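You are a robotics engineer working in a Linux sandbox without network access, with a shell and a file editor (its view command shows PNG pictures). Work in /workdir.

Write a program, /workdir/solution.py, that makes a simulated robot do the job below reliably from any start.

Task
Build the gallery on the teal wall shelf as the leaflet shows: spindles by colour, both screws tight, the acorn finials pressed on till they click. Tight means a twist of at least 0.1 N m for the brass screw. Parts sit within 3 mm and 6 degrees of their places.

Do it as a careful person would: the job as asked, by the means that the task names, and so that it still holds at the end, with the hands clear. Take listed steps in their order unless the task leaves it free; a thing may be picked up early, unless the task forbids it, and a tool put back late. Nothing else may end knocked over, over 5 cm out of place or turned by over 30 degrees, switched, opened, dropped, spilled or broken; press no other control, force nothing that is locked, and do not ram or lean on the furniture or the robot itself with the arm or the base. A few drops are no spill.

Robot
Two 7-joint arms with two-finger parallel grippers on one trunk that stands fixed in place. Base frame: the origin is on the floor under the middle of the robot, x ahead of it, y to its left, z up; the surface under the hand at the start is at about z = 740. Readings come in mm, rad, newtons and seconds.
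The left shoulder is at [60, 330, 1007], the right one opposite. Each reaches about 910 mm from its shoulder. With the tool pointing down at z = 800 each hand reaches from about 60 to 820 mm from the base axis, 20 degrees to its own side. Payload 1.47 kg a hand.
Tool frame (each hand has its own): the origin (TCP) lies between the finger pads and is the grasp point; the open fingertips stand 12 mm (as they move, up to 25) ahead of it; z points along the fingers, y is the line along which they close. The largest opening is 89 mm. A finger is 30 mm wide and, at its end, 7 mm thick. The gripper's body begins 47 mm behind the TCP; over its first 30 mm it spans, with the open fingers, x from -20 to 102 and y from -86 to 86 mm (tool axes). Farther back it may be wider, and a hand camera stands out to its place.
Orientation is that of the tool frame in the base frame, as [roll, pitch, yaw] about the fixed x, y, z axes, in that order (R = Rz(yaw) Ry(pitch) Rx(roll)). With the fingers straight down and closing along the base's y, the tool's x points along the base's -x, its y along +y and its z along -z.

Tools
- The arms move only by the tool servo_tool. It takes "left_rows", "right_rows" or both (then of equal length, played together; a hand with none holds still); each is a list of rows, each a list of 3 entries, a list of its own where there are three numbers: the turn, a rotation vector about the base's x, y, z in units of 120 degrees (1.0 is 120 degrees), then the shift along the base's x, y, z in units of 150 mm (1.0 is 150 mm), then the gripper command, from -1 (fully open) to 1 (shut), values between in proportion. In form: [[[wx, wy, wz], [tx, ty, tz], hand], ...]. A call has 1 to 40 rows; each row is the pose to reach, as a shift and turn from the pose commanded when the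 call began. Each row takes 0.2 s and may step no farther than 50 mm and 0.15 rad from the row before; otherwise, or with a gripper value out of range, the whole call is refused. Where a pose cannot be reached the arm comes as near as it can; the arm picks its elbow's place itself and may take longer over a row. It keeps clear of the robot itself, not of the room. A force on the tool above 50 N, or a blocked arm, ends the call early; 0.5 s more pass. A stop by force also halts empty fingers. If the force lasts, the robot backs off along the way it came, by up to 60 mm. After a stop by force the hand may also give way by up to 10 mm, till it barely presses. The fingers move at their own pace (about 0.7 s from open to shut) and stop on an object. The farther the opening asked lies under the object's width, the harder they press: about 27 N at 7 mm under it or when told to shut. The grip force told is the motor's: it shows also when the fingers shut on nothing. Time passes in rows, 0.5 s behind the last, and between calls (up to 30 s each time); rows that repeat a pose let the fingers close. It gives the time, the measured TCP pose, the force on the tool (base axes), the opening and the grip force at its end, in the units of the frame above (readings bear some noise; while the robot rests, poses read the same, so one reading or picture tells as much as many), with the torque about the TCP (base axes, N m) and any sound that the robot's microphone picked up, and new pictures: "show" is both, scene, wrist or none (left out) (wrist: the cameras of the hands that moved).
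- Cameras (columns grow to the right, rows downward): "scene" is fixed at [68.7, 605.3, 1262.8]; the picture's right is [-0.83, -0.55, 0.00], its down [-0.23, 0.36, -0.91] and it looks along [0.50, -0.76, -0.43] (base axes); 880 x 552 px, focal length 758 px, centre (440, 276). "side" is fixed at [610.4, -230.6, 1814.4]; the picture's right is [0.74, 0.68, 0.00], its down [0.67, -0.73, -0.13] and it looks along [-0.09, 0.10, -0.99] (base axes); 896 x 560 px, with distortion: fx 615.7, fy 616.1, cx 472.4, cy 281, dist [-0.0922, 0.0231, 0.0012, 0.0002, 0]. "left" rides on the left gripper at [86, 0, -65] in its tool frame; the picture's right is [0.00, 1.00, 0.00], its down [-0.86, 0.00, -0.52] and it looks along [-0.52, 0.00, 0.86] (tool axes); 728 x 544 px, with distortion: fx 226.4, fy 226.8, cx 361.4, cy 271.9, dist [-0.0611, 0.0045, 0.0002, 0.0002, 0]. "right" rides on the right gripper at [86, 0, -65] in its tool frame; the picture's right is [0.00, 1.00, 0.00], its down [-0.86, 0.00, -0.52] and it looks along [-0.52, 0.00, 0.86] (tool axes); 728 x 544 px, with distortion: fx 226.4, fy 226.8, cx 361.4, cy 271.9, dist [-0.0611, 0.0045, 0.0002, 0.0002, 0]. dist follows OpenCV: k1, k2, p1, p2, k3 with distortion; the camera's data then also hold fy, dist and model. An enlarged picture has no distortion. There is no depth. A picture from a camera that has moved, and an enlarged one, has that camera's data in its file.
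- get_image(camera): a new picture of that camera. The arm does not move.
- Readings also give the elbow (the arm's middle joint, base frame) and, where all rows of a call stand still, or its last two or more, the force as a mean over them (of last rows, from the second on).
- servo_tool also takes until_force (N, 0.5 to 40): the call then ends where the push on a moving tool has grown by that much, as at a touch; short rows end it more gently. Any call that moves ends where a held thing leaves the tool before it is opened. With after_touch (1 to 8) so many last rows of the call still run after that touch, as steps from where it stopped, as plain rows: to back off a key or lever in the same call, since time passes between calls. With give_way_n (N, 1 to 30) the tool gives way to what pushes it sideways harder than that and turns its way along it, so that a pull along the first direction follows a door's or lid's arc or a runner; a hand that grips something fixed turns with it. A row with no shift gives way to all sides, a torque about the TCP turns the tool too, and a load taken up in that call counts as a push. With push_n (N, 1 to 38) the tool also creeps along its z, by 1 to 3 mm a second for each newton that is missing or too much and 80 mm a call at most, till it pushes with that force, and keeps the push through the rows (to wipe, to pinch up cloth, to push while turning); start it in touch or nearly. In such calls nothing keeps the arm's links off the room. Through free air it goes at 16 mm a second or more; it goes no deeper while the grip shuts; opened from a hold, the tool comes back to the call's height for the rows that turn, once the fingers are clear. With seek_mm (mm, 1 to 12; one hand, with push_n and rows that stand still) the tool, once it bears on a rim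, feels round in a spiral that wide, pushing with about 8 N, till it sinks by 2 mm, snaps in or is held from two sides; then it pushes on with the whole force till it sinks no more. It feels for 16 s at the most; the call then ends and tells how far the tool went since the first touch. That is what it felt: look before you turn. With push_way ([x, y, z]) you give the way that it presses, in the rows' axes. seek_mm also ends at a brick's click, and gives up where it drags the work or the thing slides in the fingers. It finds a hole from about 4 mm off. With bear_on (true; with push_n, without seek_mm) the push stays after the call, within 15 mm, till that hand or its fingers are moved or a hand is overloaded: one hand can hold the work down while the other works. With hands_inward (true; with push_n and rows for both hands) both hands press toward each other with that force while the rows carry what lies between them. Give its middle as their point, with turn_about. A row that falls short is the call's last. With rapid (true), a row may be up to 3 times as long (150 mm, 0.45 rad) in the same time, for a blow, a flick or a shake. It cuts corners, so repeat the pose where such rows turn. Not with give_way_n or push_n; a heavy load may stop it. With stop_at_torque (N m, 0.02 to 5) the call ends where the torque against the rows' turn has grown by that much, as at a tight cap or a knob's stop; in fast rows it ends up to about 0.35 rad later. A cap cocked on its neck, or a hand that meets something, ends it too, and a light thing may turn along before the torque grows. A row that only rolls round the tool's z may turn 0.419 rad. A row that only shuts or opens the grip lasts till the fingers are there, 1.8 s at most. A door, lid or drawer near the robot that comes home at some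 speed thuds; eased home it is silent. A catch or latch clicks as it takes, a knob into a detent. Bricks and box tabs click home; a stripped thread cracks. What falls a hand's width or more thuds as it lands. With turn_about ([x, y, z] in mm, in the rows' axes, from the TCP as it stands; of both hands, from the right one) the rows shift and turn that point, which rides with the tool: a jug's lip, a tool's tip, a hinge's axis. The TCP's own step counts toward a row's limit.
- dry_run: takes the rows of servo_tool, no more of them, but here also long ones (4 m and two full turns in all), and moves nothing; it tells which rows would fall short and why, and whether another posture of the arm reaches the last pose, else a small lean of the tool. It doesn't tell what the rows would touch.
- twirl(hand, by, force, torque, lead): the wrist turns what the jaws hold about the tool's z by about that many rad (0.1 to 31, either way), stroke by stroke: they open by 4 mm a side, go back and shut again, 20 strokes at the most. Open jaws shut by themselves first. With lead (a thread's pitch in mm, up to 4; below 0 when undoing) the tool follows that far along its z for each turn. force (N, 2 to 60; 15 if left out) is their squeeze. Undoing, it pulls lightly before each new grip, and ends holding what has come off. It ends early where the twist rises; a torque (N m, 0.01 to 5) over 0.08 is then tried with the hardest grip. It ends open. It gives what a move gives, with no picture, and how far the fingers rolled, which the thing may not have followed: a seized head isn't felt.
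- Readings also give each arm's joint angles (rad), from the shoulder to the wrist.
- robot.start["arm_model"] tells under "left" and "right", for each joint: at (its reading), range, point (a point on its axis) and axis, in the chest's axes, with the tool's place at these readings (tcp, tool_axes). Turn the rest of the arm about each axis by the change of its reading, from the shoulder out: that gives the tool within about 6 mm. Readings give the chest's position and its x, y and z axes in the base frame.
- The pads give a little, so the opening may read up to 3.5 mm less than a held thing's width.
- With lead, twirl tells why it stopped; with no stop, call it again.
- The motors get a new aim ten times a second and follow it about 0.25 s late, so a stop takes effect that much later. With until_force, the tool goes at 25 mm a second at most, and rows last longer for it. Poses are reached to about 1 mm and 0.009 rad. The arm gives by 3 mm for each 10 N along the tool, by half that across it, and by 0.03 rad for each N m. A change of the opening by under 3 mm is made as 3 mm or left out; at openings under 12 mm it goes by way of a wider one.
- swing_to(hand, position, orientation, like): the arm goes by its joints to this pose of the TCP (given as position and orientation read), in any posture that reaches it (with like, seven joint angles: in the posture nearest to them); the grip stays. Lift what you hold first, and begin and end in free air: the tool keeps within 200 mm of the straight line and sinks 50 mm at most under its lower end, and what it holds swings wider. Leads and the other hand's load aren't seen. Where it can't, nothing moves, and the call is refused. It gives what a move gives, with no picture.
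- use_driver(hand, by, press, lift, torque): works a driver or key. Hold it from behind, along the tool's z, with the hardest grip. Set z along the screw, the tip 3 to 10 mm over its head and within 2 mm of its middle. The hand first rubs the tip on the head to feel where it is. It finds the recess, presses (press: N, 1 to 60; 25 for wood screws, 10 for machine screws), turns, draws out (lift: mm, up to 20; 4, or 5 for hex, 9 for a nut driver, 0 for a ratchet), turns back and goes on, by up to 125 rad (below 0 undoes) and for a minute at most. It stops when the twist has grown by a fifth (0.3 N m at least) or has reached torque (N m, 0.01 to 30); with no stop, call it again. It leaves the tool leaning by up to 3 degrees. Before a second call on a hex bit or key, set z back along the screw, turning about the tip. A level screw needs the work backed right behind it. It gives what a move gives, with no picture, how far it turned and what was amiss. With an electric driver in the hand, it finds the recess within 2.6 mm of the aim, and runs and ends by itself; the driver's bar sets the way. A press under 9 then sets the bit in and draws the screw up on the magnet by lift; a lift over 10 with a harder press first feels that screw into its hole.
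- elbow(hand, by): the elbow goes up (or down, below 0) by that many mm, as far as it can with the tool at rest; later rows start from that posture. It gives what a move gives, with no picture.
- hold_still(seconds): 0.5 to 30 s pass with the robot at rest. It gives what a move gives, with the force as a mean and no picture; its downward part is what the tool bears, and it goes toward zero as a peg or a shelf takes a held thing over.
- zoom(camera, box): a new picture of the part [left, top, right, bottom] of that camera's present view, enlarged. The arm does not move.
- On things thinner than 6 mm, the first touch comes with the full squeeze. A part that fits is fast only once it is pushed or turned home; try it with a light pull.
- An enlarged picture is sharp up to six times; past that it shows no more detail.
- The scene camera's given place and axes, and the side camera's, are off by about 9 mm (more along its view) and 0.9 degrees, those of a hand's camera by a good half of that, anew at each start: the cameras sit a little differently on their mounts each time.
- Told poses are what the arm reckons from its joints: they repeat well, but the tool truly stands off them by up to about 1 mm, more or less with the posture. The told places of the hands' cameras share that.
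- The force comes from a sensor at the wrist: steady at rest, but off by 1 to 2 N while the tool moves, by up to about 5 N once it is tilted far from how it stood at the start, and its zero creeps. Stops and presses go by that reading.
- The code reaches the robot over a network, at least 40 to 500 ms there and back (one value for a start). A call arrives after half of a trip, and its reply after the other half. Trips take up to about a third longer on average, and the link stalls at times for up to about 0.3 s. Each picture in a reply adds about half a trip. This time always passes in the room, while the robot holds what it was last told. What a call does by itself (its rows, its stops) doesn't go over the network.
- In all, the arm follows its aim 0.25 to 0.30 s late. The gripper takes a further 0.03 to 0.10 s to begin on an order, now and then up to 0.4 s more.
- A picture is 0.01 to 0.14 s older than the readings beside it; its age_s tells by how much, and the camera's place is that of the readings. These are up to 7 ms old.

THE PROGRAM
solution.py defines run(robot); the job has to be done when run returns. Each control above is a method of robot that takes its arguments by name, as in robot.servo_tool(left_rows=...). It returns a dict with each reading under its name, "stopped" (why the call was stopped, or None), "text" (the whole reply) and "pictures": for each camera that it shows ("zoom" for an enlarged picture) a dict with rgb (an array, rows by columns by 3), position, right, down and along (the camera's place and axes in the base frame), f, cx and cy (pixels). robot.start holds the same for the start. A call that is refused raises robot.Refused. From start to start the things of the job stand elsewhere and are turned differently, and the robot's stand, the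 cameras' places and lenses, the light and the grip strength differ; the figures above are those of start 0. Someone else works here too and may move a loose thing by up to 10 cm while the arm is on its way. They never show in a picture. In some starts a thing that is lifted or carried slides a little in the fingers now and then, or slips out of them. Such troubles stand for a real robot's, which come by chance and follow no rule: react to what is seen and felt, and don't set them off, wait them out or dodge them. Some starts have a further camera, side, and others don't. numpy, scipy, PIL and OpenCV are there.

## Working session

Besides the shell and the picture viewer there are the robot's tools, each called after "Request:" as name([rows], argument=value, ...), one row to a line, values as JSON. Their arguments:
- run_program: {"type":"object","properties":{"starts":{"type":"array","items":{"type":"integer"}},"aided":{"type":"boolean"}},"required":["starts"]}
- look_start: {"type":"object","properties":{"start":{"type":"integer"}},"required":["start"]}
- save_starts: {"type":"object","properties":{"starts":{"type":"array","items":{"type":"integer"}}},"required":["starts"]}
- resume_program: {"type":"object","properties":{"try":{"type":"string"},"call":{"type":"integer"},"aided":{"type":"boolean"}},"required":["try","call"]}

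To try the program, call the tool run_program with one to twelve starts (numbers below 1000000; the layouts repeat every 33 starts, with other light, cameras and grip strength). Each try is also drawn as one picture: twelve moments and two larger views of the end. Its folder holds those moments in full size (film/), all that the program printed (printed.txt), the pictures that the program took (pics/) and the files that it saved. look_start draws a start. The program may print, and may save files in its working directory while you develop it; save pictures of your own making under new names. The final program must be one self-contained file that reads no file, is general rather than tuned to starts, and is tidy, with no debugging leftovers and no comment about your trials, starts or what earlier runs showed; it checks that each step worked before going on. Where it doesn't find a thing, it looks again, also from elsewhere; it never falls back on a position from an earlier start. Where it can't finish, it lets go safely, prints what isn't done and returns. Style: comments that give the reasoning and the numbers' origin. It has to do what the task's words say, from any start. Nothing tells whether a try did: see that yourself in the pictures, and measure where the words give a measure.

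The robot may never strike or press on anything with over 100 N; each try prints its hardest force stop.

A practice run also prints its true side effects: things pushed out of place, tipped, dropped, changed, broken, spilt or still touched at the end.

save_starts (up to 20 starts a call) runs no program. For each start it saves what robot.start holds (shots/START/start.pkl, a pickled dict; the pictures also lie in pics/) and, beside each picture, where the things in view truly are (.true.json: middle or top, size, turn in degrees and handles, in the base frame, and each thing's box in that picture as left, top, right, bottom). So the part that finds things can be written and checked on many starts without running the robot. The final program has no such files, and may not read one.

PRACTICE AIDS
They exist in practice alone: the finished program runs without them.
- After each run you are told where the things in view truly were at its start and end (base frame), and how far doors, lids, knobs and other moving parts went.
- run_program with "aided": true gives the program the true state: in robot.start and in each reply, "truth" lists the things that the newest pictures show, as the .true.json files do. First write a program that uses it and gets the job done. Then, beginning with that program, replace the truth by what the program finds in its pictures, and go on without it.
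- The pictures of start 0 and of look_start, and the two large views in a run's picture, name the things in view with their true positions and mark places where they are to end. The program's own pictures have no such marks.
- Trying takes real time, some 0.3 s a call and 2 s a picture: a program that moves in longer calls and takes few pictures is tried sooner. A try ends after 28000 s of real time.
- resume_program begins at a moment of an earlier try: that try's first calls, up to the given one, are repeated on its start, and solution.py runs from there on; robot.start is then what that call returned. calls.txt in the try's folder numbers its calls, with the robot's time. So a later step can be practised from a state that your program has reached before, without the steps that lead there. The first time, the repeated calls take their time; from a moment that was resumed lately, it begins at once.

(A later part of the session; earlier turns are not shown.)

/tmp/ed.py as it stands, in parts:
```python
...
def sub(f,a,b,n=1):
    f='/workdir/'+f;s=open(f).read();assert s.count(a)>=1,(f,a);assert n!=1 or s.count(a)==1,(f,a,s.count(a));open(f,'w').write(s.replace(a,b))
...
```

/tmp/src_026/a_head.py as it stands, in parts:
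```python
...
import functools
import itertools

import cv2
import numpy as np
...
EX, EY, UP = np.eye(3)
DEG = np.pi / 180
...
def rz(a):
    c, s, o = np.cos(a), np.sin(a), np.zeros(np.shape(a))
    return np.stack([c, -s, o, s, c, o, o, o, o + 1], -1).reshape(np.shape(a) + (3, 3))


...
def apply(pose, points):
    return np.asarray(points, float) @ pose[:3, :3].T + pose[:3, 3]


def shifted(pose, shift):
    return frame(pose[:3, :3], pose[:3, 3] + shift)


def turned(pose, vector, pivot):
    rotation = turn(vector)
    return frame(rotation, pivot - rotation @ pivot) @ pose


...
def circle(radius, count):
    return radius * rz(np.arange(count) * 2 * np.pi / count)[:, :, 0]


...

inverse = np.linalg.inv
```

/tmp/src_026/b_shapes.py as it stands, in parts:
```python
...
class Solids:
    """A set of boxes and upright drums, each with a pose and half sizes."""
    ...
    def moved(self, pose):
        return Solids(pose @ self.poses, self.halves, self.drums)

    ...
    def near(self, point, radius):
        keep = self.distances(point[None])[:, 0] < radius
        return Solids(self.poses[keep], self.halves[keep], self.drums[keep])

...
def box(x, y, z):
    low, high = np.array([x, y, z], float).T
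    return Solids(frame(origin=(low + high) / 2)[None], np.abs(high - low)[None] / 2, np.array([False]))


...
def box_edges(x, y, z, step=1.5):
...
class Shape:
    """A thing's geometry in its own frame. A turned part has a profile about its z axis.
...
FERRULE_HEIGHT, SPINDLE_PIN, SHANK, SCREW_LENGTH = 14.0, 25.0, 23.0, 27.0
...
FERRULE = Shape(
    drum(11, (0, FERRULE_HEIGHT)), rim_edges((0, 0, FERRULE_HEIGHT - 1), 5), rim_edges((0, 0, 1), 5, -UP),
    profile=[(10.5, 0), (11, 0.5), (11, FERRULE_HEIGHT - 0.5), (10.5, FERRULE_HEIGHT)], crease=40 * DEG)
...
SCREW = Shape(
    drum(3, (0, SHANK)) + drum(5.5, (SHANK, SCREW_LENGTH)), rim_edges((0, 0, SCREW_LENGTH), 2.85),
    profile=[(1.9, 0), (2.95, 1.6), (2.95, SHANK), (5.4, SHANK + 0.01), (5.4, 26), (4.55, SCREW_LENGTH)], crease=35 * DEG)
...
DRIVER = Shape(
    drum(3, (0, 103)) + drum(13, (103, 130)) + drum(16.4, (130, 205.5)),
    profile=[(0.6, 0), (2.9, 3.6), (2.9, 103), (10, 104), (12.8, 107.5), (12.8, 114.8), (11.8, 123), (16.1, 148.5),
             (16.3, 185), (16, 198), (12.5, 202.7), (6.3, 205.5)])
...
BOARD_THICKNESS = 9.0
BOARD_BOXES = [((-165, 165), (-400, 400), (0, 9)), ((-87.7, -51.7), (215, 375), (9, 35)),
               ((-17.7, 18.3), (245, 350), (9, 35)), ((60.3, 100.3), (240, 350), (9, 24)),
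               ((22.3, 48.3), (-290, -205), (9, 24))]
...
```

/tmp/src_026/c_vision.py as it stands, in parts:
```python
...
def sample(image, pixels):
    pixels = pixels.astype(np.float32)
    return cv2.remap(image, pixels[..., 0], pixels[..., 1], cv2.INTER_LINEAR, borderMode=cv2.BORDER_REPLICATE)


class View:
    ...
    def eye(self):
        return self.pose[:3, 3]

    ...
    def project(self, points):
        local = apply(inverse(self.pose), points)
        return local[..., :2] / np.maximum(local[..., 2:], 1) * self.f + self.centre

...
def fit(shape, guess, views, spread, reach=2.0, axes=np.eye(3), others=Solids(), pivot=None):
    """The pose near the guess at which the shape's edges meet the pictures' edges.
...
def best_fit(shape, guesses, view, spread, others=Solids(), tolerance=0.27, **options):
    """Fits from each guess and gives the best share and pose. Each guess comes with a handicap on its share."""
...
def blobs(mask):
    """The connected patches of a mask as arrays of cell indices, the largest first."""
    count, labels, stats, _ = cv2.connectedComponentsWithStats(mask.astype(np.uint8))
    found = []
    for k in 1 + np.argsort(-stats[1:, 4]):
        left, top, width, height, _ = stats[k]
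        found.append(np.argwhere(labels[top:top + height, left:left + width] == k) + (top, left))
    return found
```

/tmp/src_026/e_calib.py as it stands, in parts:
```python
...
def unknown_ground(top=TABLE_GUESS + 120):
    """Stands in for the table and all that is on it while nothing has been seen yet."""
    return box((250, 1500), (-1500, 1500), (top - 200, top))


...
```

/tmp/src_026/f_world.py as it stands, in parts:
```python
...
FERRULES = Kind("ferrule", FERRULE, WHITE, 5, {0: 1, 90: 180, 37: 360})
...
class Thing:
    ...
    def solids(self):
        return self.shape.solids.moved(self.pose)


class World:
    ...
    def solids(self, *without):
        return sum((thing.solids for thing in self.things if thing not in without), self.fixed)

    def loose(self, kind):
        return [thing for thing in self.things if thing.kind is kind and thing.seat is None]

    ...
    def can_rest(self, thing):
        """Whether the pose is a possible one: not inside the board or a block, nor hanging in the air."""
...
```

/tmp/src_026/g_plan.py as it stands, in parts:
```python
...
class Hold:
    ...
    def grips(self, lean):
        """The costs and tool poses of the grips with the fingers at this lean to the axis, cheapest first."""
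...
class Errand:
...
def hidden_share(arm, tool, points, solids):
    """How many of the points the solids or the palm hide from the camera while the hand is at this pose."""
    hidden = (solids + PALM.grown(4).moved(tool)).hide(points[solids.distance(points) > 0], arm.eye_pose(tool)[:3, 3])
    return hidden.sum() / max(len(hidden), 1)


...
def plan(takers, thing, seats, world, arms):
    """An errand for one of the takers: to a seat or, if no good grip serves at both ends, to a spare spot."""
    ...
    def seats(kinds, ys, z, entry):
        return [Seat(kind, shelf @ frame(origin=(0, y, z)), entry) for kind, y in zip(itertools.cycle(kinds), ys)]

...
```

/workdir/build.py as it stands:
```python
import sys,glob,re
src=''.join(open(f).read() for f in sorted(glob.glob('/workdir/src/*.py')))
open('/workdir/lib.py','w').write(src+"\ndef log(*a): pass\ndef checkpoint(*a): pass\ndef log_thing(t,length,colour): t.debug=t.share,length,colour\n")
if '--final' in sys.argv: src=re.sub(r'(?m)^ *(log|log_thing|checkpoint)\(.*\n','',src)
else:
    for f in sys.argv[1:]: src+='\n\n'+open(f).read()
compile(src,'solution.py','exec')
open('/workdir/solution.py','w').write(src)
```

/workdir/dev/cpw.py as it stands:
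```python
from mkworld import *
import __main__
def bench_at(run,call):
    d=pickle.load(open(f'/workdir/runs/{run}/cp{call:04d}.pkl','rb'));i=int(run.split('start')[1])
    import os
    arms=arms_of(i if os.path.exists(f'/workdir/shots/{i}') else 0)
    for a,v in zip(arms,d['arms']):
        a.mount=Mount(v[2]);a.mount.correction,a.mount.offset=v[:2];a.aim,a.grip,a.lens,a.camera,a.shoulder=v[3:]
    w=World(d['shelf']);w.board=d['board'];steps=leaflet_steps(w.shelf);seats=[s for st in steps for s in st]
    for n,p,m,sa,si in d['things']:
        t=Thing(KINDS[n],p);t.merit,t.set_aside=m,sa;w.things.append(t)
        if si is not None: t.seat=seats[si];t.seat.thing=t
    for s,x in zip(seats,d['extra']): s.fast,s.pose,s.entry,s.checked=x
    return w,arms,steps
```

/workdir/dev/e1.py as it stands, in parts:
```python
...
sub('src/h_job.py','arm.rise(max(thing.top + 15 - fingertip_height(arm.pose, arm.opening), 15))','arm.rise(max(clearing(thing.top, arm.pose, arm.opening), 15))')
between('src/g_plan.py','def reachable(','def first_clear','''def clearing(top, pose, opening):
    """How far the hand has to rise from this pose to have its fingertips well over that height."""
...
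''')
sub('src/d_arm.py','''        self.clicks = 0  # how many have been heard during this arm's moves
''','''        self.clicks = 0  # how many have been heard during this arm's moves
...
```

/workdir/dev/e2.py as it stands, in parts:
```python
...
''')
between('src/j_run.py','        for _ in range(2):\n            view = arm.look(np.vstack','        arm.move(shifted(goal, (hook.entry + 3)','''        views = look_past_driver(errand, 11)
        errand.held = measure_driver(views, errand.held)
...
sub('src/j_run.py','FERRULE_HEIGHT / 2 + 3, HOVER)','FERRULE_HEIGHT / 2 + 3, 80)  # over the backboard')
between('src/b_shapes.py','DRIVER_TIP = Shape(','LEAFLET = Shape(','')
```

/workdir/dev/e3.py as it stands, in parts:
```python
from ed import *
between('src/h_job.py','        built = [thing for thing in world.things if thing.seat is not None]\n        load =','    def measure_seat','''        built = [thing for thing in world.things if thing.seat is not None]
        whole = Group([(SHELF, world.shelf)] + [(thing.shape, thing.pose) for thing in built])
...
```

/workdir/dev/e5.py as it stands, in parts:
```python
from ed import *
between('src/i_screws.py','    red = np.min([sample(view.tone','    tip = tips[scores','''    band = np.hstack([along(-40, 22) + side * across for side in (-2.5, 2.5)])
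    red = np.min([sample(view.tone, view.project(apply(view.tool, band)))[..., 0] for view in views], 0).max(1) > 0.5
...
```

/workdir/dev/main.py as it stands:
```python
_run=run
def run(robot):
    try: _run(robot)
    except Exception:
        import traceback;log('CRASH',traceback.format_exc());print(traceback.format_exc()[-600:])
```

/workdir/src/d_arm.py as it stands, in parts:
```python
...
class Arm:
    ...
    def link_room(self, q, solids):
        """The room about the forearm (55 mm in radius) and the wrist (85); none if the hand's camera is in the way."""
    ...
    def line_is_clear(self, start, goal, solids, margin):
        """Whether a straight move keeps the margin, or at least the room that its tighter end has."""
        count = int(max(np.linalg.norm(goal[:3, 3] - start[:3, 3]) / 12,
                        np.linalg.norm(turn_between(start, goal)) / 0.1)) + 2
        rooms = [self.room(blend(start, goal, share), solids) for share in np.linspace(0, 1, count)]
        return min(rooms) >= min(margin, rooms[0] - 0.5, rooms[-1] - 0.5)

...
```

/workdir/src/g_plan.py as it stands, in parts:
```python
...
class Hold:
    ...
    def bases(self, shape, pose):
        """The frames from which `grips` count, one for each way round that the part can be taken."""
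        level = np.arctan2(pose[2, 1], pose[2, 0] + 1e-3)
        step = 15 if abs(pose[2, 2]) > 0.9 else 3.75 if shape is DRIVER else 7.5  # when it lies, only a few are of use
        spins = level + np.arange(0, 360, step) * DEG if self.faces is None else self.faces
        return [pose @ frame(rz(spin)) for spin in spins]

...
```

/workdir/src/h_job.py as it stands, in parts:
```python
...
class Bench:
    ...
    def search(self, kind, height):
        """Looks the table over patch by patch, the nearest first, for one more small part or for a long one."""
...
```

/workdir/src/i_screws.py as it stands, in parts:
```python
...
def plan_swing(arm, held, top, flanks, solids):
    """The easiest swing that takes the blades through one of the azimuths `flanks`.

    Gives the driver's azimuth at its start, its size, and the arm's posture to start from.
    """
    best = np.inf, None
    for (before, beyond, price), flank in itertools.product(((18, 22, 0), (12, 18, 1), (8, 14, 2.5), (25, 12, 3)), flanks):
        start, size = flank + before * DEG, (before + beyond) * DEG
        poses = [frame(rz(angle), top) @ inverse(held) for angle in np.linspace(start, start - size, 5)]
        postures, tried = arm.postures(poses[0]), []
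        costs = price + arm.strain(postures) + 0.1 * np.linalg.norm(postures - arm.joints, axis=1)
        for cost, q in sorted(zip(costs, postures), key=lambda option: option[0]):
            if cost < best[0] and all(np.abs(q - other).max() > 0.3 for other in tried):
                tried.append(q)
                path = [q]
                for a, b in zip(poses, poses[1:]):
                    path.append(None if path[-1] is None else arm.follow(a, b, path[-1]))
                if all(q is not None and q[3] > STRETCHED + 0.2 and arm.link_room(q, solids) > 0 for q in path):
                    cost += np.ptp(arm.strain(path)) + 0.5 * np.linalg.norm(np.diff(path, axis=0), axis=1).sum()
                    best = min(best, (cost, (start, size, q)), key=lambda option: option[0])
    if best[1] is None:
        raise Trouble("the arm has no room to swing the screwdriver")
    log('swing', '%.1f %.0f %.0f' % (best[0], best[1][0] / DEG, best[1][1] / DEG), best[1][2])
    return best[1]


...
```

```bash
cd /workdir; sed -n 1,94p src/c_vision.py; cat src/e_calib.py; sed -n 150,300p src/f_world.py
```

```text
# ---------------------------------------------------------------------------------------------
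# Vision: pictures, and fitting a shape's edges to them
# ---------------------------------------------------------------------------------------------

TABLE_GUESS = 740.0  # the height given for the work surface, used until the shelf has been touched


def camera_pose(picture):
    axes = np.stack([picture["right"], picture["down"], picture["along"]], 1)
    return frame(Rotation.from_matrix(axes).as_matrix(), picture["position"])


def to_lab(rgb):
    return cv2.cvtColor(rgb.astype(np.float32) / 255, cv2.COLOR_RGB2Lab)


def log_tone(rgb):
    """Logarithms of red over green, blue over green, and green. Shade leaves the first two as they are."""
    logs = np.log(rgb.astype(np.float32) + 4)
    return np.stack([logs[..., 0] - logs[..., 1], logs[..., 2] - logs[..., 1], logs[..., 1]], -1)


def white_balance(rgb):
    """Gains that make this picture grey on the whole, as the room, the table and the hand are."""
    red, blue, _ = np.median(log_tone(rgb), (0, 1))
    gains = np.exp([-red, 0, -blue])
    return gains / gains.min()


def likeness(tone, colour):
    """How well tones fit a colour, from 0 to 1.

    A colour is a middle tone and its spread. For metal those of its glint follow, which counts half.
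    """
    fits = [np.exp(-(((tone - middle) / spread) ** 2).sum(-1)) for middle, spread in np.float32(colour).reshape(-1, 2, 3)]
    return functools.reduce(lambda body, glint: np.maximum(body, glint / 2), fits)


def sample(image, pixels):
    pixels = pixels.astype(np.float32)
    return cv2.remap(image, pixels[..., 0], pixels[..., 1], cv2.INTER_LINEAR, borderMode=cv2.BORDER_REPLICATE)


class View:
    """An enlarged (so undistorted) picture of a hand camera, with the hand as it stood."""

    def __init__(self, picture, arm):
        self.rgb, self.f = np.minimum(picture["rgb"] * arm.mount.gains, 255).astype(np.uint8), picture["f"]
        self.centre = np.array([picture["cx"], picture["cy"]]) - 0.5
        self.size = np.array(self.rgb.shape[1::-1])
        self.mount = arm.mount
        self.told_tool, self.camera = arm.told_pose, arm.camera
        self.opening = arm.opening
        self.lab = cv2.GaussianBlur(to_lab(self.rgb), (0, 0), 0.8)

    def tone(self):
        """The picture's log tones, the third being by how much a small patch outshines what is around it."""
        tone = log_tone(cv2.GaussianBlur(self.rgb, (0, 0), 1.0))
        side = int(45 * self.f / max(self.eye[2] - TABLE_GUESS, 60))  # 45 mm is wider than any small part
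        tone[..., 2] = np.minimum(cv2.morphologyEx(tone[..., 2].copy(), cv2.MORPH_TOPHAT, np.ones((side, side))), 0.4)
        return tone

    @property
    def pose(self):
        return self.tool @ self.camera @ self.mount.correction

    @property
    def tool(self):
        return shifted(self.told_tool, self.mount.offset)

    @property
    def eye(self):
        return self.pose[:3, 3]

    @property
    def hand(self):
        plates, links = finger_solids(self.opening)
        return (plates.grown(0.4) + links.grown(1) + PALM).moved(self.tool)

    def project(self, points):
        local = apply(inverse(self.pose), points)
        return local[..., :2] / np.maximum(local[..., 2:], 1) * self.f + self.centre

    def shows(self, points, border=4):
        pixels = self.project(points)
        return ((pixels > border) & (pixels < self.size - 1 - border)).all(-1)

    def onto(self, pixels, height):
        """Where the rays through these pixels come down to that height."""
        rays = np.c_[(pixels - self.centre) / self.f, np.ones(len(pixels))] @ self.pose[:3, :3].T
        return self.eye + rays * (height - self.eye[2]) / np.minimum(rays[:, 2:], -0.01)


# ---------------------------------------------------------------------------------------------
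# Finding the shelf and calibrating on it
# ---------------------------------------------------------------------------------------------

TEAL = (-0.73, 0.07, 0.0), (0.25, 0.2, 1.5)


def unknown_ground(top=TABLE_GUESS + 120):
    """Stands in for the table and all that is on it while nothing has been seen yet."""
    return box((250, 1500), (-1500, 1500), (top - 200, top))


def find_shelf(view):
    """A first pose of the shelf: the largest teal patch, then the best place for its edges there."""
    height = TABLE_GUESS + BOARD_THICKNESS + SHELF_HEIGHT
    plan = Plan([view], (view.eye[0] + 100, view.eye[1], height), 500, 4)
    patches = blobs(plan.likeness(TEAL) > 0.2)
    if not patches or len(patches[0]) * plan.step ** 2 < 15000:  # its top face is 35000 square mm
        raise Trouble("nothing teal is seen that could be the shelf")
    (x, y), (a, b), angle = cv2.minAreaRect(plan.grid[tuple(patches[0].T)][:, :2].astype(np.float32))
    plan = Plan([view], (x, y, height), 290, 1.5)
    guesses = [frame(rz(angle * DEG + (a > b) * np.pi / 2 + flip + twist), (x, y, height)) @ frame(origin=(-32, 0, 0))
               for flip in (0, np.pi) for twist in np.arange(-6, 6.1, 1) * DEG]
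    score, pose = plan.search(SHELF, guesses, 60, pieces=200)[0]
    if score < 0.25:
        raise Trouble("the shelf's outline is not seen")
    return pose


def leaning_pose(arm, tip, back, solids):
    """The most upright pose, and its posture, whose z axis points at `tip` from `back` mm away."""
    yaw = azimuth(tip - arm.shoulder)
    for tilt in np.arange(0, 41, 5) * DEG:
        axes = tool_axes(yaw, tilt)
        pose = frame(axes, tip - back * axes[:, 2])
        q, _ = arm.posture(pose)
        if q is not None and q[3] > STRETCHED + 0.3 and arm.link_room(q, solids) > 0:
            return pose, q
    raise Trouble(f"the shelf is out of the {arm.name} hand's reach")


def fingertip_height(pose, opening):
    """The height of the fingers' lowest point, for one pose or many."""
    x, y, z, height = np.moveaxis(pose[..., 2, :], -1, 0)
    sideways = (FINGER_HALF_WIDTH - FINGER_CORNER) * np.abs(x) + (opening / 2 + 7) * np.abs(y)
    return height + (finger_tip(opening) - FINGER_CORNER) * z - FINGER_CORNER - sideways


def sightings(views, shelf):
    """For each view that shows the shelf well: the view, points of the shelf's edges, and their pixels."""
    def fitted(view, plan, lift):
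        guesses = [shifted(turned(shelf, twist * UP, shelf[:3, 3]), lift * UP) for twist in np.arange(-3, 3.1, 1) * DEG]
        _, pose = plan.search(SHELF, guesses, 40, pieces=200)[0]
        for reach in (4, 2):
            pose = fit(SHELF, pose, [view], (10, 10, 10, 0.03, 0.03, 0.03), reach)
        return agreement(SHELF, pose, [view]), pose

    found = []
    for view in views:
        plan, tries = Plan([view], shelf[:3, 3], 270, 1.2), []
        for lift in (0, 8, -8, 16, -16, 24, -24):  # a camera's given place is worst along its view
            tries.append(fitted(view, plan, lift))
            (share, length), pose = max(tries, key=lambda option: option[0])
            if share > 0.96:
                break
        if share > 0.85 and length > 400:
            points = view.outline(SHELF, pose)[0][::5]
            found.append((view, apply(inverse(pose), points), view.project(points)))
    return found


def solve_mount(rolled, others, shelf):
    """Fits the camera's correction and the shelf's place to sightings of the shelf.

    The `rolled` ones differ by a roll of the hand only, so they share the arm's error. They leave
    two things open: the camera's place along the tool, which the shelf's given height settles, and
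    its turn about the tool, which the `others` settle; each of those has an error of its own.
    """
    mount, pivot = rolled[0][0].mount, shelf[:3, 3]
    spread = np.r_[6, 6, 9, 0.012, 0.012, 0.012, 20, 20, 0.05, np.tile([0.7, 0.7, 0.7, 0.002, 0.002, 0.002], len(others))]

    def misfit(state):
        x = state * spread
        mount.correction = frame(turn(x[3:6]), x[:3])
        errors = np.vstack([np.zeros((len(rolled), 6)), x[9:].reshape(-1, 6)])
        pose, parts = placed(x), [state]
        for (view, points, pixels), error in zip(rolled + others, errors):
            seen = view.project(apply(shifted(turned(pose, error[3:], view.eye), error[:3]), points))
            parts.append((seen - pixels).ravel() * 4 / np.sqrt(len(points)))  # a whole fit is good to 1/4 px
        return np.concatenate(parts)

    def placed(x):
        return shifted(turned(shelf, x[8] * UP, pivot), np.r_[x[6:8], 0])

    state = least_squares(misfit, np.zeros(len(spread))).x
    if np.sum(misfit(state) ** 2) > 400:
        raise Trouble("the calibration does not fit its own pictures")
    return placed(state * spread)


def calibrate(arm, shelf):
    """Calibrates a hand's camera on the shelf and gives the shelf's pose as this arm reckons it.

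    Rolling the last joint alone swings the camera round the tool's axis and leaves the rest of the
    arm, and so its error, as it is. A touch with the fingertips adds the height.
    """
    ground = unknown_ground(shelf[2, 3] + 75)
    nearer_end = np.sign((arm.shoulder - shelf[:3, 3]) @ shelf[:3, 1])
    _, q = leaning_pose(arm, apply(shelf, (10, 66 * nearer_end, 0)), 150, ground)
    rolls, views = [-2.3, -0.77, 0.77, 2.3], []
    for roll in rolls[::1 if arm.joints[6] < 0 else -1]:
        q = np.r_[q[:6], roll]
        pose = arm.forward(q)[0]
        arm.swing(q) if views else arm.travel(pose, q, ground, margin=5)
        views.append(arm.look(apply(shelf, SHELF.points * (1.3, 1.15, 1))))
    rolled = sightings(views, shelf)
    if len(rolled) < 3:
        raise Trouble("the shelf was not seen well enough to calibrate on it")
    shelf = solve_mount(rolled, [], shelf)

    # Between the holes and the backboard the top face is flat, and no loose part can stand there.
    arm.grip = 20.0
    pose, q = leaning_pose(arm, apply(shelf, (28, 66 * nearer_end, 0)), 25, Solids())
    pose = shifted(pose, (shelf[2, 3] - fingertip_height(pose, arm.grip)) * UP)
    high, q = arm.raised(pose, q, pose[2, 3] + 110)
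    arm.travel(high, q, ground, margin=5)
    arm.move(shifted(pose, 14 * UP))
    if not arm.line(shifted(pose, -14 * UP), 3, until_force=3):
        raise Trouble("the fingertips did not find the shelf's top")
    shelf = shifted(shelf, (fingertip_height(arm.pose, arm.opening) - shelf[2, 3]) * UP)
    arm.grip = FULL_OPENING
    arm.move(high)

    views = []
    for end in (-0.6 * nearer_end, nearer_end):
        arm.look_from_above(apply(shelf, (-20, 150 * end, 0)), 270, ground)
        views.append(arm.look(apply(shelf, SHELF.points * (1.2, 1.1, 1))))
    return solve_mount(rolled, sightings(views, shelf), shelf)
    def judge(self, thing, views, reach=2.5):
        """Fits the thing to the views and rates it by how much of its outline fits and by its colour."""
        others = self.solids(thing).near(thing.middle, thing.shape.radius + 100)
        thing.pose = fit(thing.shape, thing.pose, views, self.spread(thing), reach, others=others)
        thing.share, thing.length = agreement(thing.shape, thing.pose, views, others, tolerance=0.42)
        inside, around = self.colour_fit(thing.kind, thing.pose, views, others)
        # Where the outline fits only so-so, it counts against the thing if its colour goes on beyond it.
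        colour = max(inside - around * np.clip(12 * (1 - thing.share), 0.5, 2), 0.02 * inside)
        thing.merit = 1.25 * max(thing.share - 0.55, 0.03 * thing.share) * np.sqrt(min(thing.length, 150)) * colour ** 0.7
        log_thing(thing, thing.length, colour)
        return thing

    @staticmethod
    def colour_fit(kind, pose, views, others):
        """How well the kind's colour is found within the outline, and around it."""
        if kind.colour is None:
            return 1.0, 0.0
        core, fits = apply(pose, kind.shape.core), []
        for view in views:
            shown = core[view.shows(core) & ~(view.hand + others).hide(core, view.eye)]
            if len(shown) > 3:
                inside = likeness(sample(view.tone, view.project(shown)[None])[0], kind.colour)
                pixels = view.project(apply(pose, kind.shape.points))
                ways = rz(np.arange(32) * np.pi / 16)[:, :2, 0]
                halo = pixels[(pixels @ ways.T).argmax(0)] + 3 * view.scale(core[0]) * ways
                halo = np.vstack([halo + share * (np.roll(halo, 1, 0) - halo) for share in (0, 0.25, 0.5, 0.75)])
                lengths = np.tile(np.linalg.norm(halo[:32] - np.roll(halo[:32], 1, 0), axis=1), 4)
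                outside = np.average(likeness(sample(view.tone, halo[None])[0], kind.colour), weights=lengths)
                fits.append((np.percentile(inside, 78), outside))
        return max(fits, default=(0.0, 0.0))

    def seeds(self, view, kind):
        """Pixels about which the picture has a patch of this kind's colour."""
        scale = view.f / (view.eye[2] - self.board_top)
        like = likeness(view.tone, kind.colour)
        patch = cv2.GaussianBlur(like, (0, 0), 3 * scale) - 0.7 * cv2.GaussianBlur(like, (0, 0), 12 * scale)
        peaks = (patch >= cv2.dilate(patch, np.ones((int(20 * scale),) * 2))) & (patch > 0.17)
        return np.argwhere(peaks)[:, ::-1].astype(float)

    def identify(self, view, pixel, kinds):
        """The thing of one of these kinds that best explains the picture about that pixel, if any does."""
        trials = []
        for kind in kinds:
            shape, radius = kind.shape, 0.8 * kind.shape.radius
            for tilt, period in kind.rests:
                rise = apply(kind.resting(tilt, 0, np.zeros(3)), shape.middle)[2]
                for floor in self.floors(kind, tilt, view.onto(pixel[None], self.board_top + rise)[0]):
                    centre = view.onto(pixel[None], floor + rise)[0]
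                    plan = Plan([view], centre, radius + 1.3 * shape.radius, 1.0)
                    if plan.strength.max((1, 2)).min() < 0.3:  # every part has clear edges in most directions
                        continue
                    first = kind.resting(tilt, 0, centre - rise * UP)
                    guesses = [turned(first, yaw * UP, centre) for yaw in np.arange(0, period, 4 / min(shape.radius, 30))]
                    found = [(score, Thing(kind, pose)) for score, pose in plan.search(shape, guesses, radius, kind.colour)]
                    found = [(score, thing) for score, thing in found[:12] if score > 0.15 and self.can_rest(thing)]
                    other_way = [f for f in found if f[1].pose[:2, 2] @ found[0][1].pose[:2, 2] < 0]
                    trials += found[:1] + other_way[:1]
        judged = [self.judge(thing, [view]) for _, thing in sorted(trials, key=lambda trial: -trial[0])[:6]]
        return max(filter(self.can_rest, judged), key=lambda thing: thing.merit, default=None)

    def find_small(self, views):
        """Adds the small things that the views show for sure and that are not known yet; gives the doubtful ones."""
        seeds = []
        for view, kind in itertools.product(views, SMALL_KINDS):
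            pixels = self.seeds(view, kind)
            for pixel, point in zip(pixels, view.onto(pixels, self.board_top)):
                # Steep sights come first, and brass last, for a post's insert looks like a screw's head.
                seeds.append((angle_between(view.eye - point, UP) + 2 * (kind is SCREWS), view, pixel, point, kind))
        tried, doubtful = [], []
        for _, view, pixel, point, kind in sorted(seeds, key=lambda seed: seed[0]):
            known = sum((thing.solids.grown(3) for thing in self.things), view.hand)
            if known.hide(point[None] - 5 * unit(view.eye - point), view.eye)[0]:
                continue
            if any(other is view and np.linalg.norm(point - place) < 8 for other, place in tried):
                continue
            tried.append((view, point))
            near = {seed[4].colour for seed in seeds if seed[1] is view and np.linalg.norm(seed[3] - point) < 12}
            thing = self.identify(view, pixel, look_alikes(near))
            if thing is not None and self.has_room_for(thing):
                (self.things if thing.sure else doubtful).append(thing)
        return sorted(doubtful, key=lambda thing: -thing.merit)

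    def lacks(self, kind):
        return sum(thing.kind is kind for thing in self.things) < kind.count

    def second_look(self, thing, close_up, kinds):
        """What a close-up shows at the place of a thing that is not among the known ones, or None."""
        found = [self.judge(Thing(thing.kind, thing.pose, thing.askew), [close_up]),
                 self.identify(close_up, close_up.project(thing.middle), kinds)]
        best = max(filter(None, found), key=lambda other: other.merit)
        best.set_aside = thing.set_aside
        log('second look', thing.kind.name, thing.middle, '%.1f' % thing.merit, '->', best.kind.name, best.middle, best.pose[:3, 2], '%.1f' % best.merit, np.array(best.debug))
        return best if best.share > 0.68 and best.merit > LIKELY and self.has_room_for(best) else None

    def has_room_for(self, thing):
        return all((other.solids.distance(thing.core) < 0).mean() < 0.15 for other in self.things)

    def find_long(self, kind, views, centre, radius):
        """Looks for one of the long things within the radius of that place; it replaces the one known."""
        floor = self.table if kind is LEAFLETS else self.board_top
        place = np.r_[centre[:2], floor]
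        (tilt, period), = kind.rests
        yaws = np.arange(0, period, 3.5 / kind.shape.radius)
        if kind is LEAFLETS:  # it faces the robot, and the board's long edges must not pass for its foot
            plan = Plan(views, place, radius + kind.shape.radius, 2.5, BOARD.solids.moved(self.board).grown(8))
            yaws = yaws[yaws < np.pi / 2] - np.pi / 4
        else:
            plan = Plan(views, place + 16 * UP, radius + kind.shape.radius, 2.5)
        found = plan.search(kind.shape, [kind.resting(tilt, yaw, place) for yaw in yaws], radius, kind.colour)
        old = self.loose(kind)
        self.things = [thing for thing in self.things if thing not in old]
        # A long thing's sides fit wherever it is slid along them, so it is tried a little to both ends as well.
        along = np.eye(3)[np.argmax(kind.shape.high - kind.shape.low)]
        poses = [pose @ frame(origin=slide * along) for _, pose in found[:2] for slide in (0, -4, 4)]
        judged = [self.judge(self.judge(Thing(kind, pose), views, 4), views) for pose in poses + [t.pose for t in old]]
        # A short stretch of outline finds a chance likeness almost anywhere.
        evidence = [thing.share * np.sqrt(min(thing.length / 300, 1)) for thing in judged]
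        self.things += [judged[np.argmax(evidence)]] if max(evidence) > 0.55 else old

    def in_sight(self, thing, view):
        """The share of the thing that lies in the picture with nothing known in front of it."""
        core = thing.core[self.fixed.distance(thing.core) > 0]
        return float((view.shows(core, 12) & ~(view.hand + self.solids(thing)).hide(core, view.eye)).mean())

    def observe(self, view, enlarge, effort):
        """Checks the loose things that the view takes in, and adds what is new in it.

        Doubts are settled by close-ups, which `enlarge` takes about a place; `effort` limits those of new things.
        """
        def settle(thing, kinds):
            thing = self.second_look(thing, enlarge(thing.middle, thing.shape.radius + 15), kinds)
            self.things += [thing] if thing else []

        for thing in [thing for thing in self.things if thing.seat is None]:
            sight = self.in_sight(thing, view)
            if thing.kind in LONG_KINDS:
                if sight > 0.3 and self.judge(thing, [view]).share < 0.7:
                    self.find_long(thing.kind, [view], thing.middle, NUDGE)
            elif sight > 0.85 and not self.judge(thing, [view], 4).sure:
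                self.things.remove(thing)
                settle(thing, [thing.kind])
        for thing in self.find_small([view]):
            kinds = look_alikes({thing.kind.colour})
            if effort and any(map(self.lacks, kinds)) and self.has_room_for(thing):
                settle(thing, kinds)
                effort -= 1
```

```bash
cd /workdir; cat > dev/lint.py <<'E'
import ast,re,sys,builtins
src=open('/workdir/solution.py').read();T=ast.parse(src)
loads={n.id for n in ast.walk(T) if isinstance(n,ast.Name) and isinstance(n.ctx,ast.Load)}
attrs={n.attr for n in ast.walk(T) if isinstance(n,ast.Attribute) and isinstance(n.ctx,ast.Load)}
defined=set(dir(builtins))
for n in ast.walk(T):
    if isinstance(n,ast.Name) and isinstance(n.ctx,ast.Store): defined.add(n.id)
    if isinstance(n,(ast.FunctionDef,ast.ClassDef)):
        defined.add(n.name)
        if n.name not in loads|attrs and not n.name.startswith('__') and n.name!='run': print('unused def',n.name)
    if isinstance(n,ast.arg): defined.add(n.arg)
    if isinstance(n,ast.alias): 
        nm=(n.asname or n.name).split('.')[0];defined.add(nm)
        if nm not in loads: print('unused import',nm)
    if isinstance(n,ast.ExceptHandler) and n.name: defined.add(n.name)
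    if isinstance(n,ast.Attribute) and isinstance(n.ctx,ast.Store) and n.attr not in attrs: print('unused attr',n.attr,n.lineno)
print('undefined',loads-defined)
for n in T.body:
    if isinstance(n,ast.Assign):
        for t in ast.walk(n):
            if isinstance(t,ast.Name) and isinstance(t.ctx,ast.Store) and t.id not in loads: print('unused global',t.id)
for f in ast.walk(T):
    if isinstance(f,ast.FunctionDef):
        L={n.id for n in ast.walk(f) if isinstance(n,ast.Name) and isinstance(n.ctx,ast.Load)}
        for n in ast.walk(f):
            if isinstance(n,ast.Name) and isinstance(n.ctx,ast.Store) and n.id not in L and n.id!='_': print('unused local',f.name,n.id,n.lineno)
        for a in f.args.args:
            if a.arg not in L and a.arg not in('_','self'): print('unused arg',f.name,a.arg)
for i,l in enumerate(src.split('\n'),1):
    if len(l)>120: print(i,len(l),l.strip()[:150])
print(len(src.split('\n')),'lines')
E
python3 build.py --final; python3 dev/lint.py
```

```text
undefined set()
unused local blobs count 670
unused arg squared shape
338 122 profile=[(1.9, 0), (2.95, 1.6), (2.95, SHANK), (5.4, SHANK + 0.01), (5.4, 26), (4.55, SCREW_LENGTH)], crease=35 * DEG)
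355 122 BOARD = Shape(sum((box(*bounds) for bounds in BOARD_BOXES), Solids()), *(box_edges(*bounds, 6) for bounds in BOARD_BOXES))
417 122 fits = [np.exp(-(((tone - middle) / spread) ** 2).sum(-1)) for middle, spread in np.float32(colour).reshape(-1, 2, 3)]
630 124 flat = self.eye + (points - self.eye) * (self.centre[2] - self.eye[2]) / np.minimum(points[:, 2:] - self.eye[2], -1)
665 123 return sorted((self.slide(shape, guess, radius, colour, pieces) for guess in guesses), key=lambda found: -found[0])
1009 122 and all(self.link_room(q, solids) > 0 for q in path[1:]) and self.line_is_clear(a, b, solids, margin))
1185 122 spread = np.r_[6, 6, 9, 0.012, 0.012, 0.012, 20, 20, 0.05, np.tile([0.7, 0.7, 0.7, 0.002, 0.002, 0.002], len(others))]
1401 122 thing.merit = 1.25 * max(thing.share - 0.55, 0.03 * thing.share) * np.sqrt(min(thing.length, 150)) * colour ** 0.7
1444 122 guesses = [turned(first, yaw * UP, centre) for yaw in np.arange(0, period, 4 / min(shape.radius, 30))]
1445 124 found = [(score, Thing(kind, pose)) for score, pose in plan.search(shape, guesses, radius, kind.colour)]
1721 122 cost = base_cost + crowding + costs[i] + 2 * hidden_share(arm, shifted(pose, 25 * UP), thing.core, solids)
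1739 123 cost = base_cost + crowding + 3 * hidden_share(arm, tool, apply(part, shape.core), solids) + 8 * blind ** 3
1757 129 options.append((picks[0][0] + costs[high][0] + places[0][0], arm, hold, costs[high], grips[high], picks, places))
1925 123 ground, middle = unknown_ground(), np.array([520, -80, 770.0]) + 90 * bool(setbacks) * rz(2.4 * len(setbacks)) @ EX
2007 127 share, move = max(map(fitted, [np.eye(4)] + [it @ inverse(pose) for _, it in found[:3]]), key=lambda option: option[0])
2043 126 share, pose = best_fit(shape, guesses, view, (0.7, 0.7, 1, 0.03, 0.03, 0.03), others.moved(seen @ inverse(seat.pose)))
2121 124 guesses = [(0.01 * abs(lift), shifted(before, lift * sight)) for lift in np.linspace(-1, 1, 5) * BOARD_THICKNESS
2124 136 share, pose = best_fit(shape, guesses, view, spread, world.solids(thing).near(thing.middle, 150), tolerance=0.45, reach=2.5)
2355 121 """Two pictures of the driver's tip and of the thing under it, which lies first to one side and then to the other."""
2397 123 guesses = [shifted(seat.pose, way) for way in np.vstack([np.zeros(3), circle(1.5, 6), circle(3, 10), circle(4.5, 14)])]
2398 128 poses = [fit(SCREW, guess, views, (1, 1, 0.1, 0.005, 0.005, 0.01), 1.2, others=others, pivot=seat.rim) for guess in guesses]
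2404 126 slots, face = (np.mean([sample(view.lab, view.project(top + circle(r, 96))[None])[0] for r in radii for view in views], 0)
2415 123 for (before, beyond, price), flank in itertools.product(((18, 22, 0), (12, 18, 1), (8, 14, 2.5), (25, 12, 3)), flanks):
2501 131 standing = [thing for thing in bench.world.loose(seats[0].kind) if thing.kind is FERRULES and abs(thing.pose[2, 2]) > 0.95]
2517 127 share, pose = max((best_fit(FERRULE, guesses, view, (2, 2, 0.2, 0.005, 0.005, 0.01), solids, tolerance=0.45, reach=2.5)
2640 lines
```

```bash
cd /workdir/dev; python3 - <<'E'
from ed import *
import glob,re
for f in sorted(glob.glob('/workdir/src/*.py')):
    s=open(f).read()
    s=re.sub(r'key=lambda (\w+): \1\[0\]','key=rating',s)
    s=re.sub(r'key=lambda (\w+): -\1\[0\]','key=rating, reverse=True',s)
    open(f,'w').write(s)
sub('src/a_head.py','import itertools\n','import itertools\nimport operator\n')
sub('src/a_head.py','inverse = np.linalg.inv\n','inverse = np.linalg.inv\nrating = operator.itemgetter(0)  # options are tuples that begin with their cost or score\n')
sub('src/b_shapes.py','''(5.4, 26), (4.55, SCREW_LENGTH)], crease=35 * DEG)''','''(5.4, 26), (4.55, SCREW_LENGTH)],
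    crease=35 * DEG)''')
sub('src/b_shapes.py','''BOARD = Shape(sum((box(*bounds) for bounds in BOARD_BOXES), Solids()), *(box_edges(*bounds, 6) for bounds in BOARD_BOXES))''','''BOARD = Shape(sum((box(*bounds) for bounds in BOARD_BOXES), Solids()),
              *(box_edges(*bounds, 6) for bounds in BOARD_BOXES))''')
sub('src/c_vision.py','''    fits = [np.exp(-(((tone - middle) / spread) ** 2).sum(-1)) for middle, spread in np.float32(colour).reshape(-1, 2, 3)]
''','''    fits = [np.exp(-(((tone - middle) / spread) ** 2).sum(-1))
            for middle, spread in np.float32(colour).reshape(-1, 2, 3)]
''')
sub('src/c_vision.py','''        flat = self.eye + (points - self.eye) * (self.centre[2] - self.eye[2]) / np.minimum(points[:, 2:] - self.eye[2], -1)
''','''        rays = points - self.eye
        flat = self.eye + rays * (self.centre[2] - self.eye[2]) / np.minimum(rays[:, 2:], -1)
''')
sub('src/c_vision.py','count, labels, stats, _ = cv2','_, labels, stats, _ = cv2')
sub('src/c_vision.py','used until the shelf has been touched','used until the shelf is touched')
sub('src/d_arm.py','''                    and all(self.link_room(q, solids) > 0 for q in path[1:]) and self.line_is_clear(a, b, solids, margin))''','''                    and all(self.link_room(q, solids) > 0 for q in path[1:])
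                    and self.line_is_clear(a, b, solids, margin))''')
sub('src/e_calib.py','''    spread = np.r_[6, 6, 9, 0.012, 0.012, 0.012, 20, 20, 0.05, np.tile([0.7, 0.7, 0.7, 0.002, 0.002, 0.002], len(others))]
''','''    arm_errors = np.tile([0.7, 0.7, 0.7, 0.002, 0.002, 0.002], len(others))
    spread = np.r_[6, 6, 9, 0.012, 0.012, 0.012, 20, 20, 0.05, arm_errors]  # the camera's six, the shelf's three
''')
sub('src/f_world.py','''        thing.merit = 1.25 * max(thing.share - 0.55, 0.03 * thing.share) * np.sqrt(min(thing.length, 150)) * colour ** 0.7
''','''        outline = max(thing.share - 0.55, 0.03 * thing.share) * np.sqrt(min(thing.length, 150))
        thing.merit = 1.25 * outline * colour ** 0.7
''')
sub('src/f_world.py','''                    guesses = [turned(first, yaw * UP, centre) for yaw in np.arange(0, period, 4 / min(shape.radius, 30))]
                    found = [(score, Thing(kind, pose)) for score, pose in plan.search(shape, guesses, radius, kind.colour)]
                    found = [(score, thing) for score, thing in found[:12] if score > 0.15 and self.can_rest(thing)]
''','''                    yaws = np.arange(0, period, 4 / min(shape.radius, 30))
                    found = plan.search(shape, [turned(first, yaw * UP, centre) for yaw in yaws], radius, kind.colour)
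                    found = [(score, Thing(kind, pose)) for score, pose in found[:12] if score > 0.15]
                    found = [(score, thing) for score, thing in found if self.can_rest(thing)]
''')
sub('src/g_plan.py','''                cost = base_cost + crowding + costs[i] + 2 * hidden_share(arm, shifted(pose, 25 * UP), thing.core, solids)
''','''                hidden = hidden_share(arm, shifted(pose, 25 * UP), thing.core, solids)
                cost = base_cost + crowding + costs[i] + 2 * hidden
''')
sub('src/g_plan.py','''                cost = base_cost + crowding + 3 * hidden_share(arm, tool, apply(part, shape.core), solids) + 8 * blind ** 3
''','''                hidden = hidden_share(arm, tool, apply(part, shape.core), solids)
                cost = base_cost + crowding + 3 * hidden + 8 * blind ** 3
''')
sub('src/g_plan.py','''                options.append((picks[0][0] + costs[high][0] + places[0][0], arm, hold, costs[high], grips[high], picks, places))
''','''                least = picks[0][0] + costs[high][0] + places[0][0]
                options.append((least, arm, hold, costs[high], grips[high], picks, places))
''')
sub('src/g_plan.py','''        step = 15 if abs(pose[2, 2]) > 0.9 else 3.75 if shape is DRIVER else 7.5  # when it lies, only a few are of use
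''','''        # When the part lies, only a narrow range of spins is of use, so they are tried more closely.
        step = 15 if abs(pose[2, 2]) > 0.9 else 3.75 if shape is DRIVER else 7.5
''')
sub('src/h_job.py','''        ground, middle = unknown_ground(), np.array([520, -80, 770.0]) + 90 * bool(setbacks) * rz(2.4 * len(setbacks)) @ EX
''','''        ground = unknown_ground()
        middle = np.array([520, -80, 770.0]) + 90 * bool(setbacks) * rz(2.4 * len(setbacks)) @ EX
''')
sub('src/h_job.py','''        share, pose = best_fit(shape, guesses, view, (0.7, 0.7, 1, 0.03, 0.03, 0.03), others.moved(seen @ inverse(seat.pose)))
''','''        others = others.moved(seen @ inverse(seat.pose))
        share, pose = best_fit(shape, guesses, view, (0.7, 0.7, 1, 0.03, 0.03, 0.03), others)
''')
sub('src/h_job.py','''            guesses = [(0.01 * abs(lift), shifted(before, lift * sight)) for lift in np.linspace(-1, 1, 5) * BOARD_THICKNESS
                       if not lift or at_edge and world.table - 1.5 < foot + lift < world.board_top + 1.5]
''','''            guesses = [(0.01 * abs(lift), shifted(before, lift * sight))
                       for lift in np.linspace(-1, 1, 5) * BOARD_THICKNESS
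                       if not lift or at_edge and world.table - 1.5 < foot + lift < world.board_top + 1.5]
''')
sub('src/h_job.py','''            share, pose = best_fit(shape, guesses, view, spread, world.solids(thing).near(thing.middle, 150), tolerance=0.45, reach=2.5)
''','''            others = world.solids(thing).near(thing.middle, 150)
            share, pose = best_fit(shape, guesses, view, spread, others, tolerance=0.45, reach=2.5)
''')
sub('src/i_screws.py','''Two pictures of the driver's tip and of the thing under it, which lies first to one side and then to the other.''','''Two pictures of the driver's tip and of the thing under it, first to one side and then to the other.''')
sub('src/i_screws.py','''    guesses = [shifted(seat.pose, way) for way in np.vstack([np.zeros(3), circle(1.5, 6), circle(3, 10), circle(4.5, 14)])]
    poses = [fit(SCREW, guess, views, (1, 1, 0.1, 0.005, 0.005, 0.01), 1.2, others=others, pivot=seat.rim) for guess in guesses]
''','''    spread = 1, 1, 0.1, 0.005, 0.005, 0.01
    poses = [fit(SCREW, shifted(seat.pose, way), views, spread, 1.2, others=others, pivot=seat.rim)
             for way in (0 * UP, *circle(1.5, 6), *circle(3, 10), *circle(4.5, 14))]
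''')
sub('src/i_screws.py','''    slots, face = (np.mean([sample(view.lab, view.project(top + circle(r, 96))[None])[0] for r in radii for view in views], 0)
                   for radii in ((3.1, 3.35), (4.0, 4.2)))
''','''    slots, face = (np.mean([sample(view.lab, view.project(top + circle(r, 96))[None])[0]
                            for r in radii for view in views], 0) for radii in ((3.1, 3.35), (4.0, 4.2)))
''')
sub('src/i_screws.py','''    best = np.inf, None
    for (before, beyond, price), flank in itertools.product(((18, 22, 0), (12, 18, 1), (8, 14, 2.5), (25, 12, 3)), flanks):
''','''    best = np.inf, None
    sizes = (18, 22, 0), (12, 18, 1), (8, 14, 2.5), (25, 12, 3)  # degrees before and beyond the flank, and a price
    for (before, beyond, price), flank in itertools.product(sizes, flanks):
''')
sub('src/j_run.py','''        standing = [thing for thing in bench.world.loose(seats[0].kind) if thing.kind is FERRULES and abs(thing.pose[2, 2]) > 0.95]
        if not standing:
''','''        standing = [thing for thing in bench.world.loose(FERRULES) if abs(thing.pose[2, 2]) > 0.95]
        if seats[0].kind is not FERRULES or not standing:
''')
sub('src/j_run.py','''        share, pose = max((best_fit(FERRULE, guesses, view, (2, 2, 0.2, 0.005, 0.005, 0.01), solids, tolerance=0.45, reach=2.5)
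''','''        spread = 2, 2, 0.2, 0.005, 0.005, 0.01
        share, pose = max((best_fit(FERRULE, guesses, view, spread, solids, tolerance=0.45, reach=2.5)
''')
E
cd ..; python3 build.py --final; python3 dev/lint.py; grep -n "rating" solution.py | cut -c1-150
```

```text
undefined set()
unused arg squared shape
2661 lines
103:rating = operator.itemgetter(0)  # options are tuples that begin with their cost or score
586:    for handicap, guess in sorted(guesses, key=rating):
591:        best = max(best, (share - handicap, share, pose), key=rating)
671:        return sorted((self.slide(shape, guess, radius, colour, pieces) for guess in guesses), key=rating, reverse=True)
1092:        for _, pose, q in sorted(options, key=rating):
1114:# Finding the shelf and calibrating on it
1175:            (share, length), pose = max(tries, key=rating)
1459:        judged = [self.judge(thing, [view]) for _, thing in sorted(trials, key=rating, reverse=True)[:6]]
1471:        for _, view, pixel, point, kind in sorted(seeds, key=rating):
1683:    return sorted((way for way in found if way[0] < np.inf), key=rating)
1734:                best = min(best, (cost, grips[i], (pose, q, width + 2 * gap)), key=rating)
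1772:    for least, arm, hold, costs, grips, picks, places in sorted(options, key=rating):
2022:        share, move = max(map(fitted, [np.eye(4)] + [it @ inverse(pose) for _, it in found[:3]]), key=rating)
2418:    share, pose = max(((agreement(SCREW, pose, views, others, 0.17)[0], pose) for pose in poses), key=rating)
2440:        for cost, q in sorted(zip(costs, postures), key=rating):
2448:                    best = min(best, (cost, (start, size, q)), key=rating)
2539:                           for view in views), key=rating)
```

```bash
cd /workdir; python3 build.py dev/hooks.py dev/main.py; cd dev; time python3 t_hole.py 2>&1 | tail -14 | cut -c1-250; rm -rf /tmp/src_027; cp -r ../src /tmp/src_027
```

```text
start34 568  (-0.0 -0.0 0.0)X 574  (0.0 0.0 -0.0)X 580  (0.0 0.0 -0.0)X 583  (0.0 0.0 -0.0)X 590  (0.0 0.0 -0.0)X 597  (0.0 0.0 -0.1)X 604  (0.0 0.0 -0.0)X 636  (-0.0 -0.0 -0.0)X 642  (-0.0 0.4 0.0)X 648  (-0.0 -0.0 0.0)X 655  (0.0 -0.0 -0.0)X 662  (
start35 497  (0.0 0.0 -0.0) 547  (0.0 -0.0 -0.0)
start36 480  (0.0 -0.0 -0.0) 533  (0.0 0.0 -0.0)
start37 455  (0.0 -0.0 -0.0) 485  (0.0 0.0 -0.0)
start38 459  (0.0 -0.0 -0.0) 505  (0.0 -0.0 -0.0)
start39 517  (0.0 -0.0 -0.0) 571  (-0.0 0.0 -0.0)
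start40 476  (-0.0 0.0 0.0) 523  (0.0 -0.0 -0.0)
start41 502  (-0.0 0.0 0.0) 555  (0.0 -0.0 -0.0)
start42 487  (0.0 0.0 -0.0)
start43 500  (0.0 0.0 -0.0) 551  (0.0 -0.0 -0.0)
start46 462  (-0.0 -0.0 -0.0) 528  (0.0 0.0 -0.0)X 534  (0.0 0.0 -0.0)
start51 479  (0.0 0.0 -0.0)X 485  (0.0 -0.0 -0.0) 535  (0.0 -0.0 -0.0)
real	0m5.566s
user	0m5.556s
sys	0m0.218s
```

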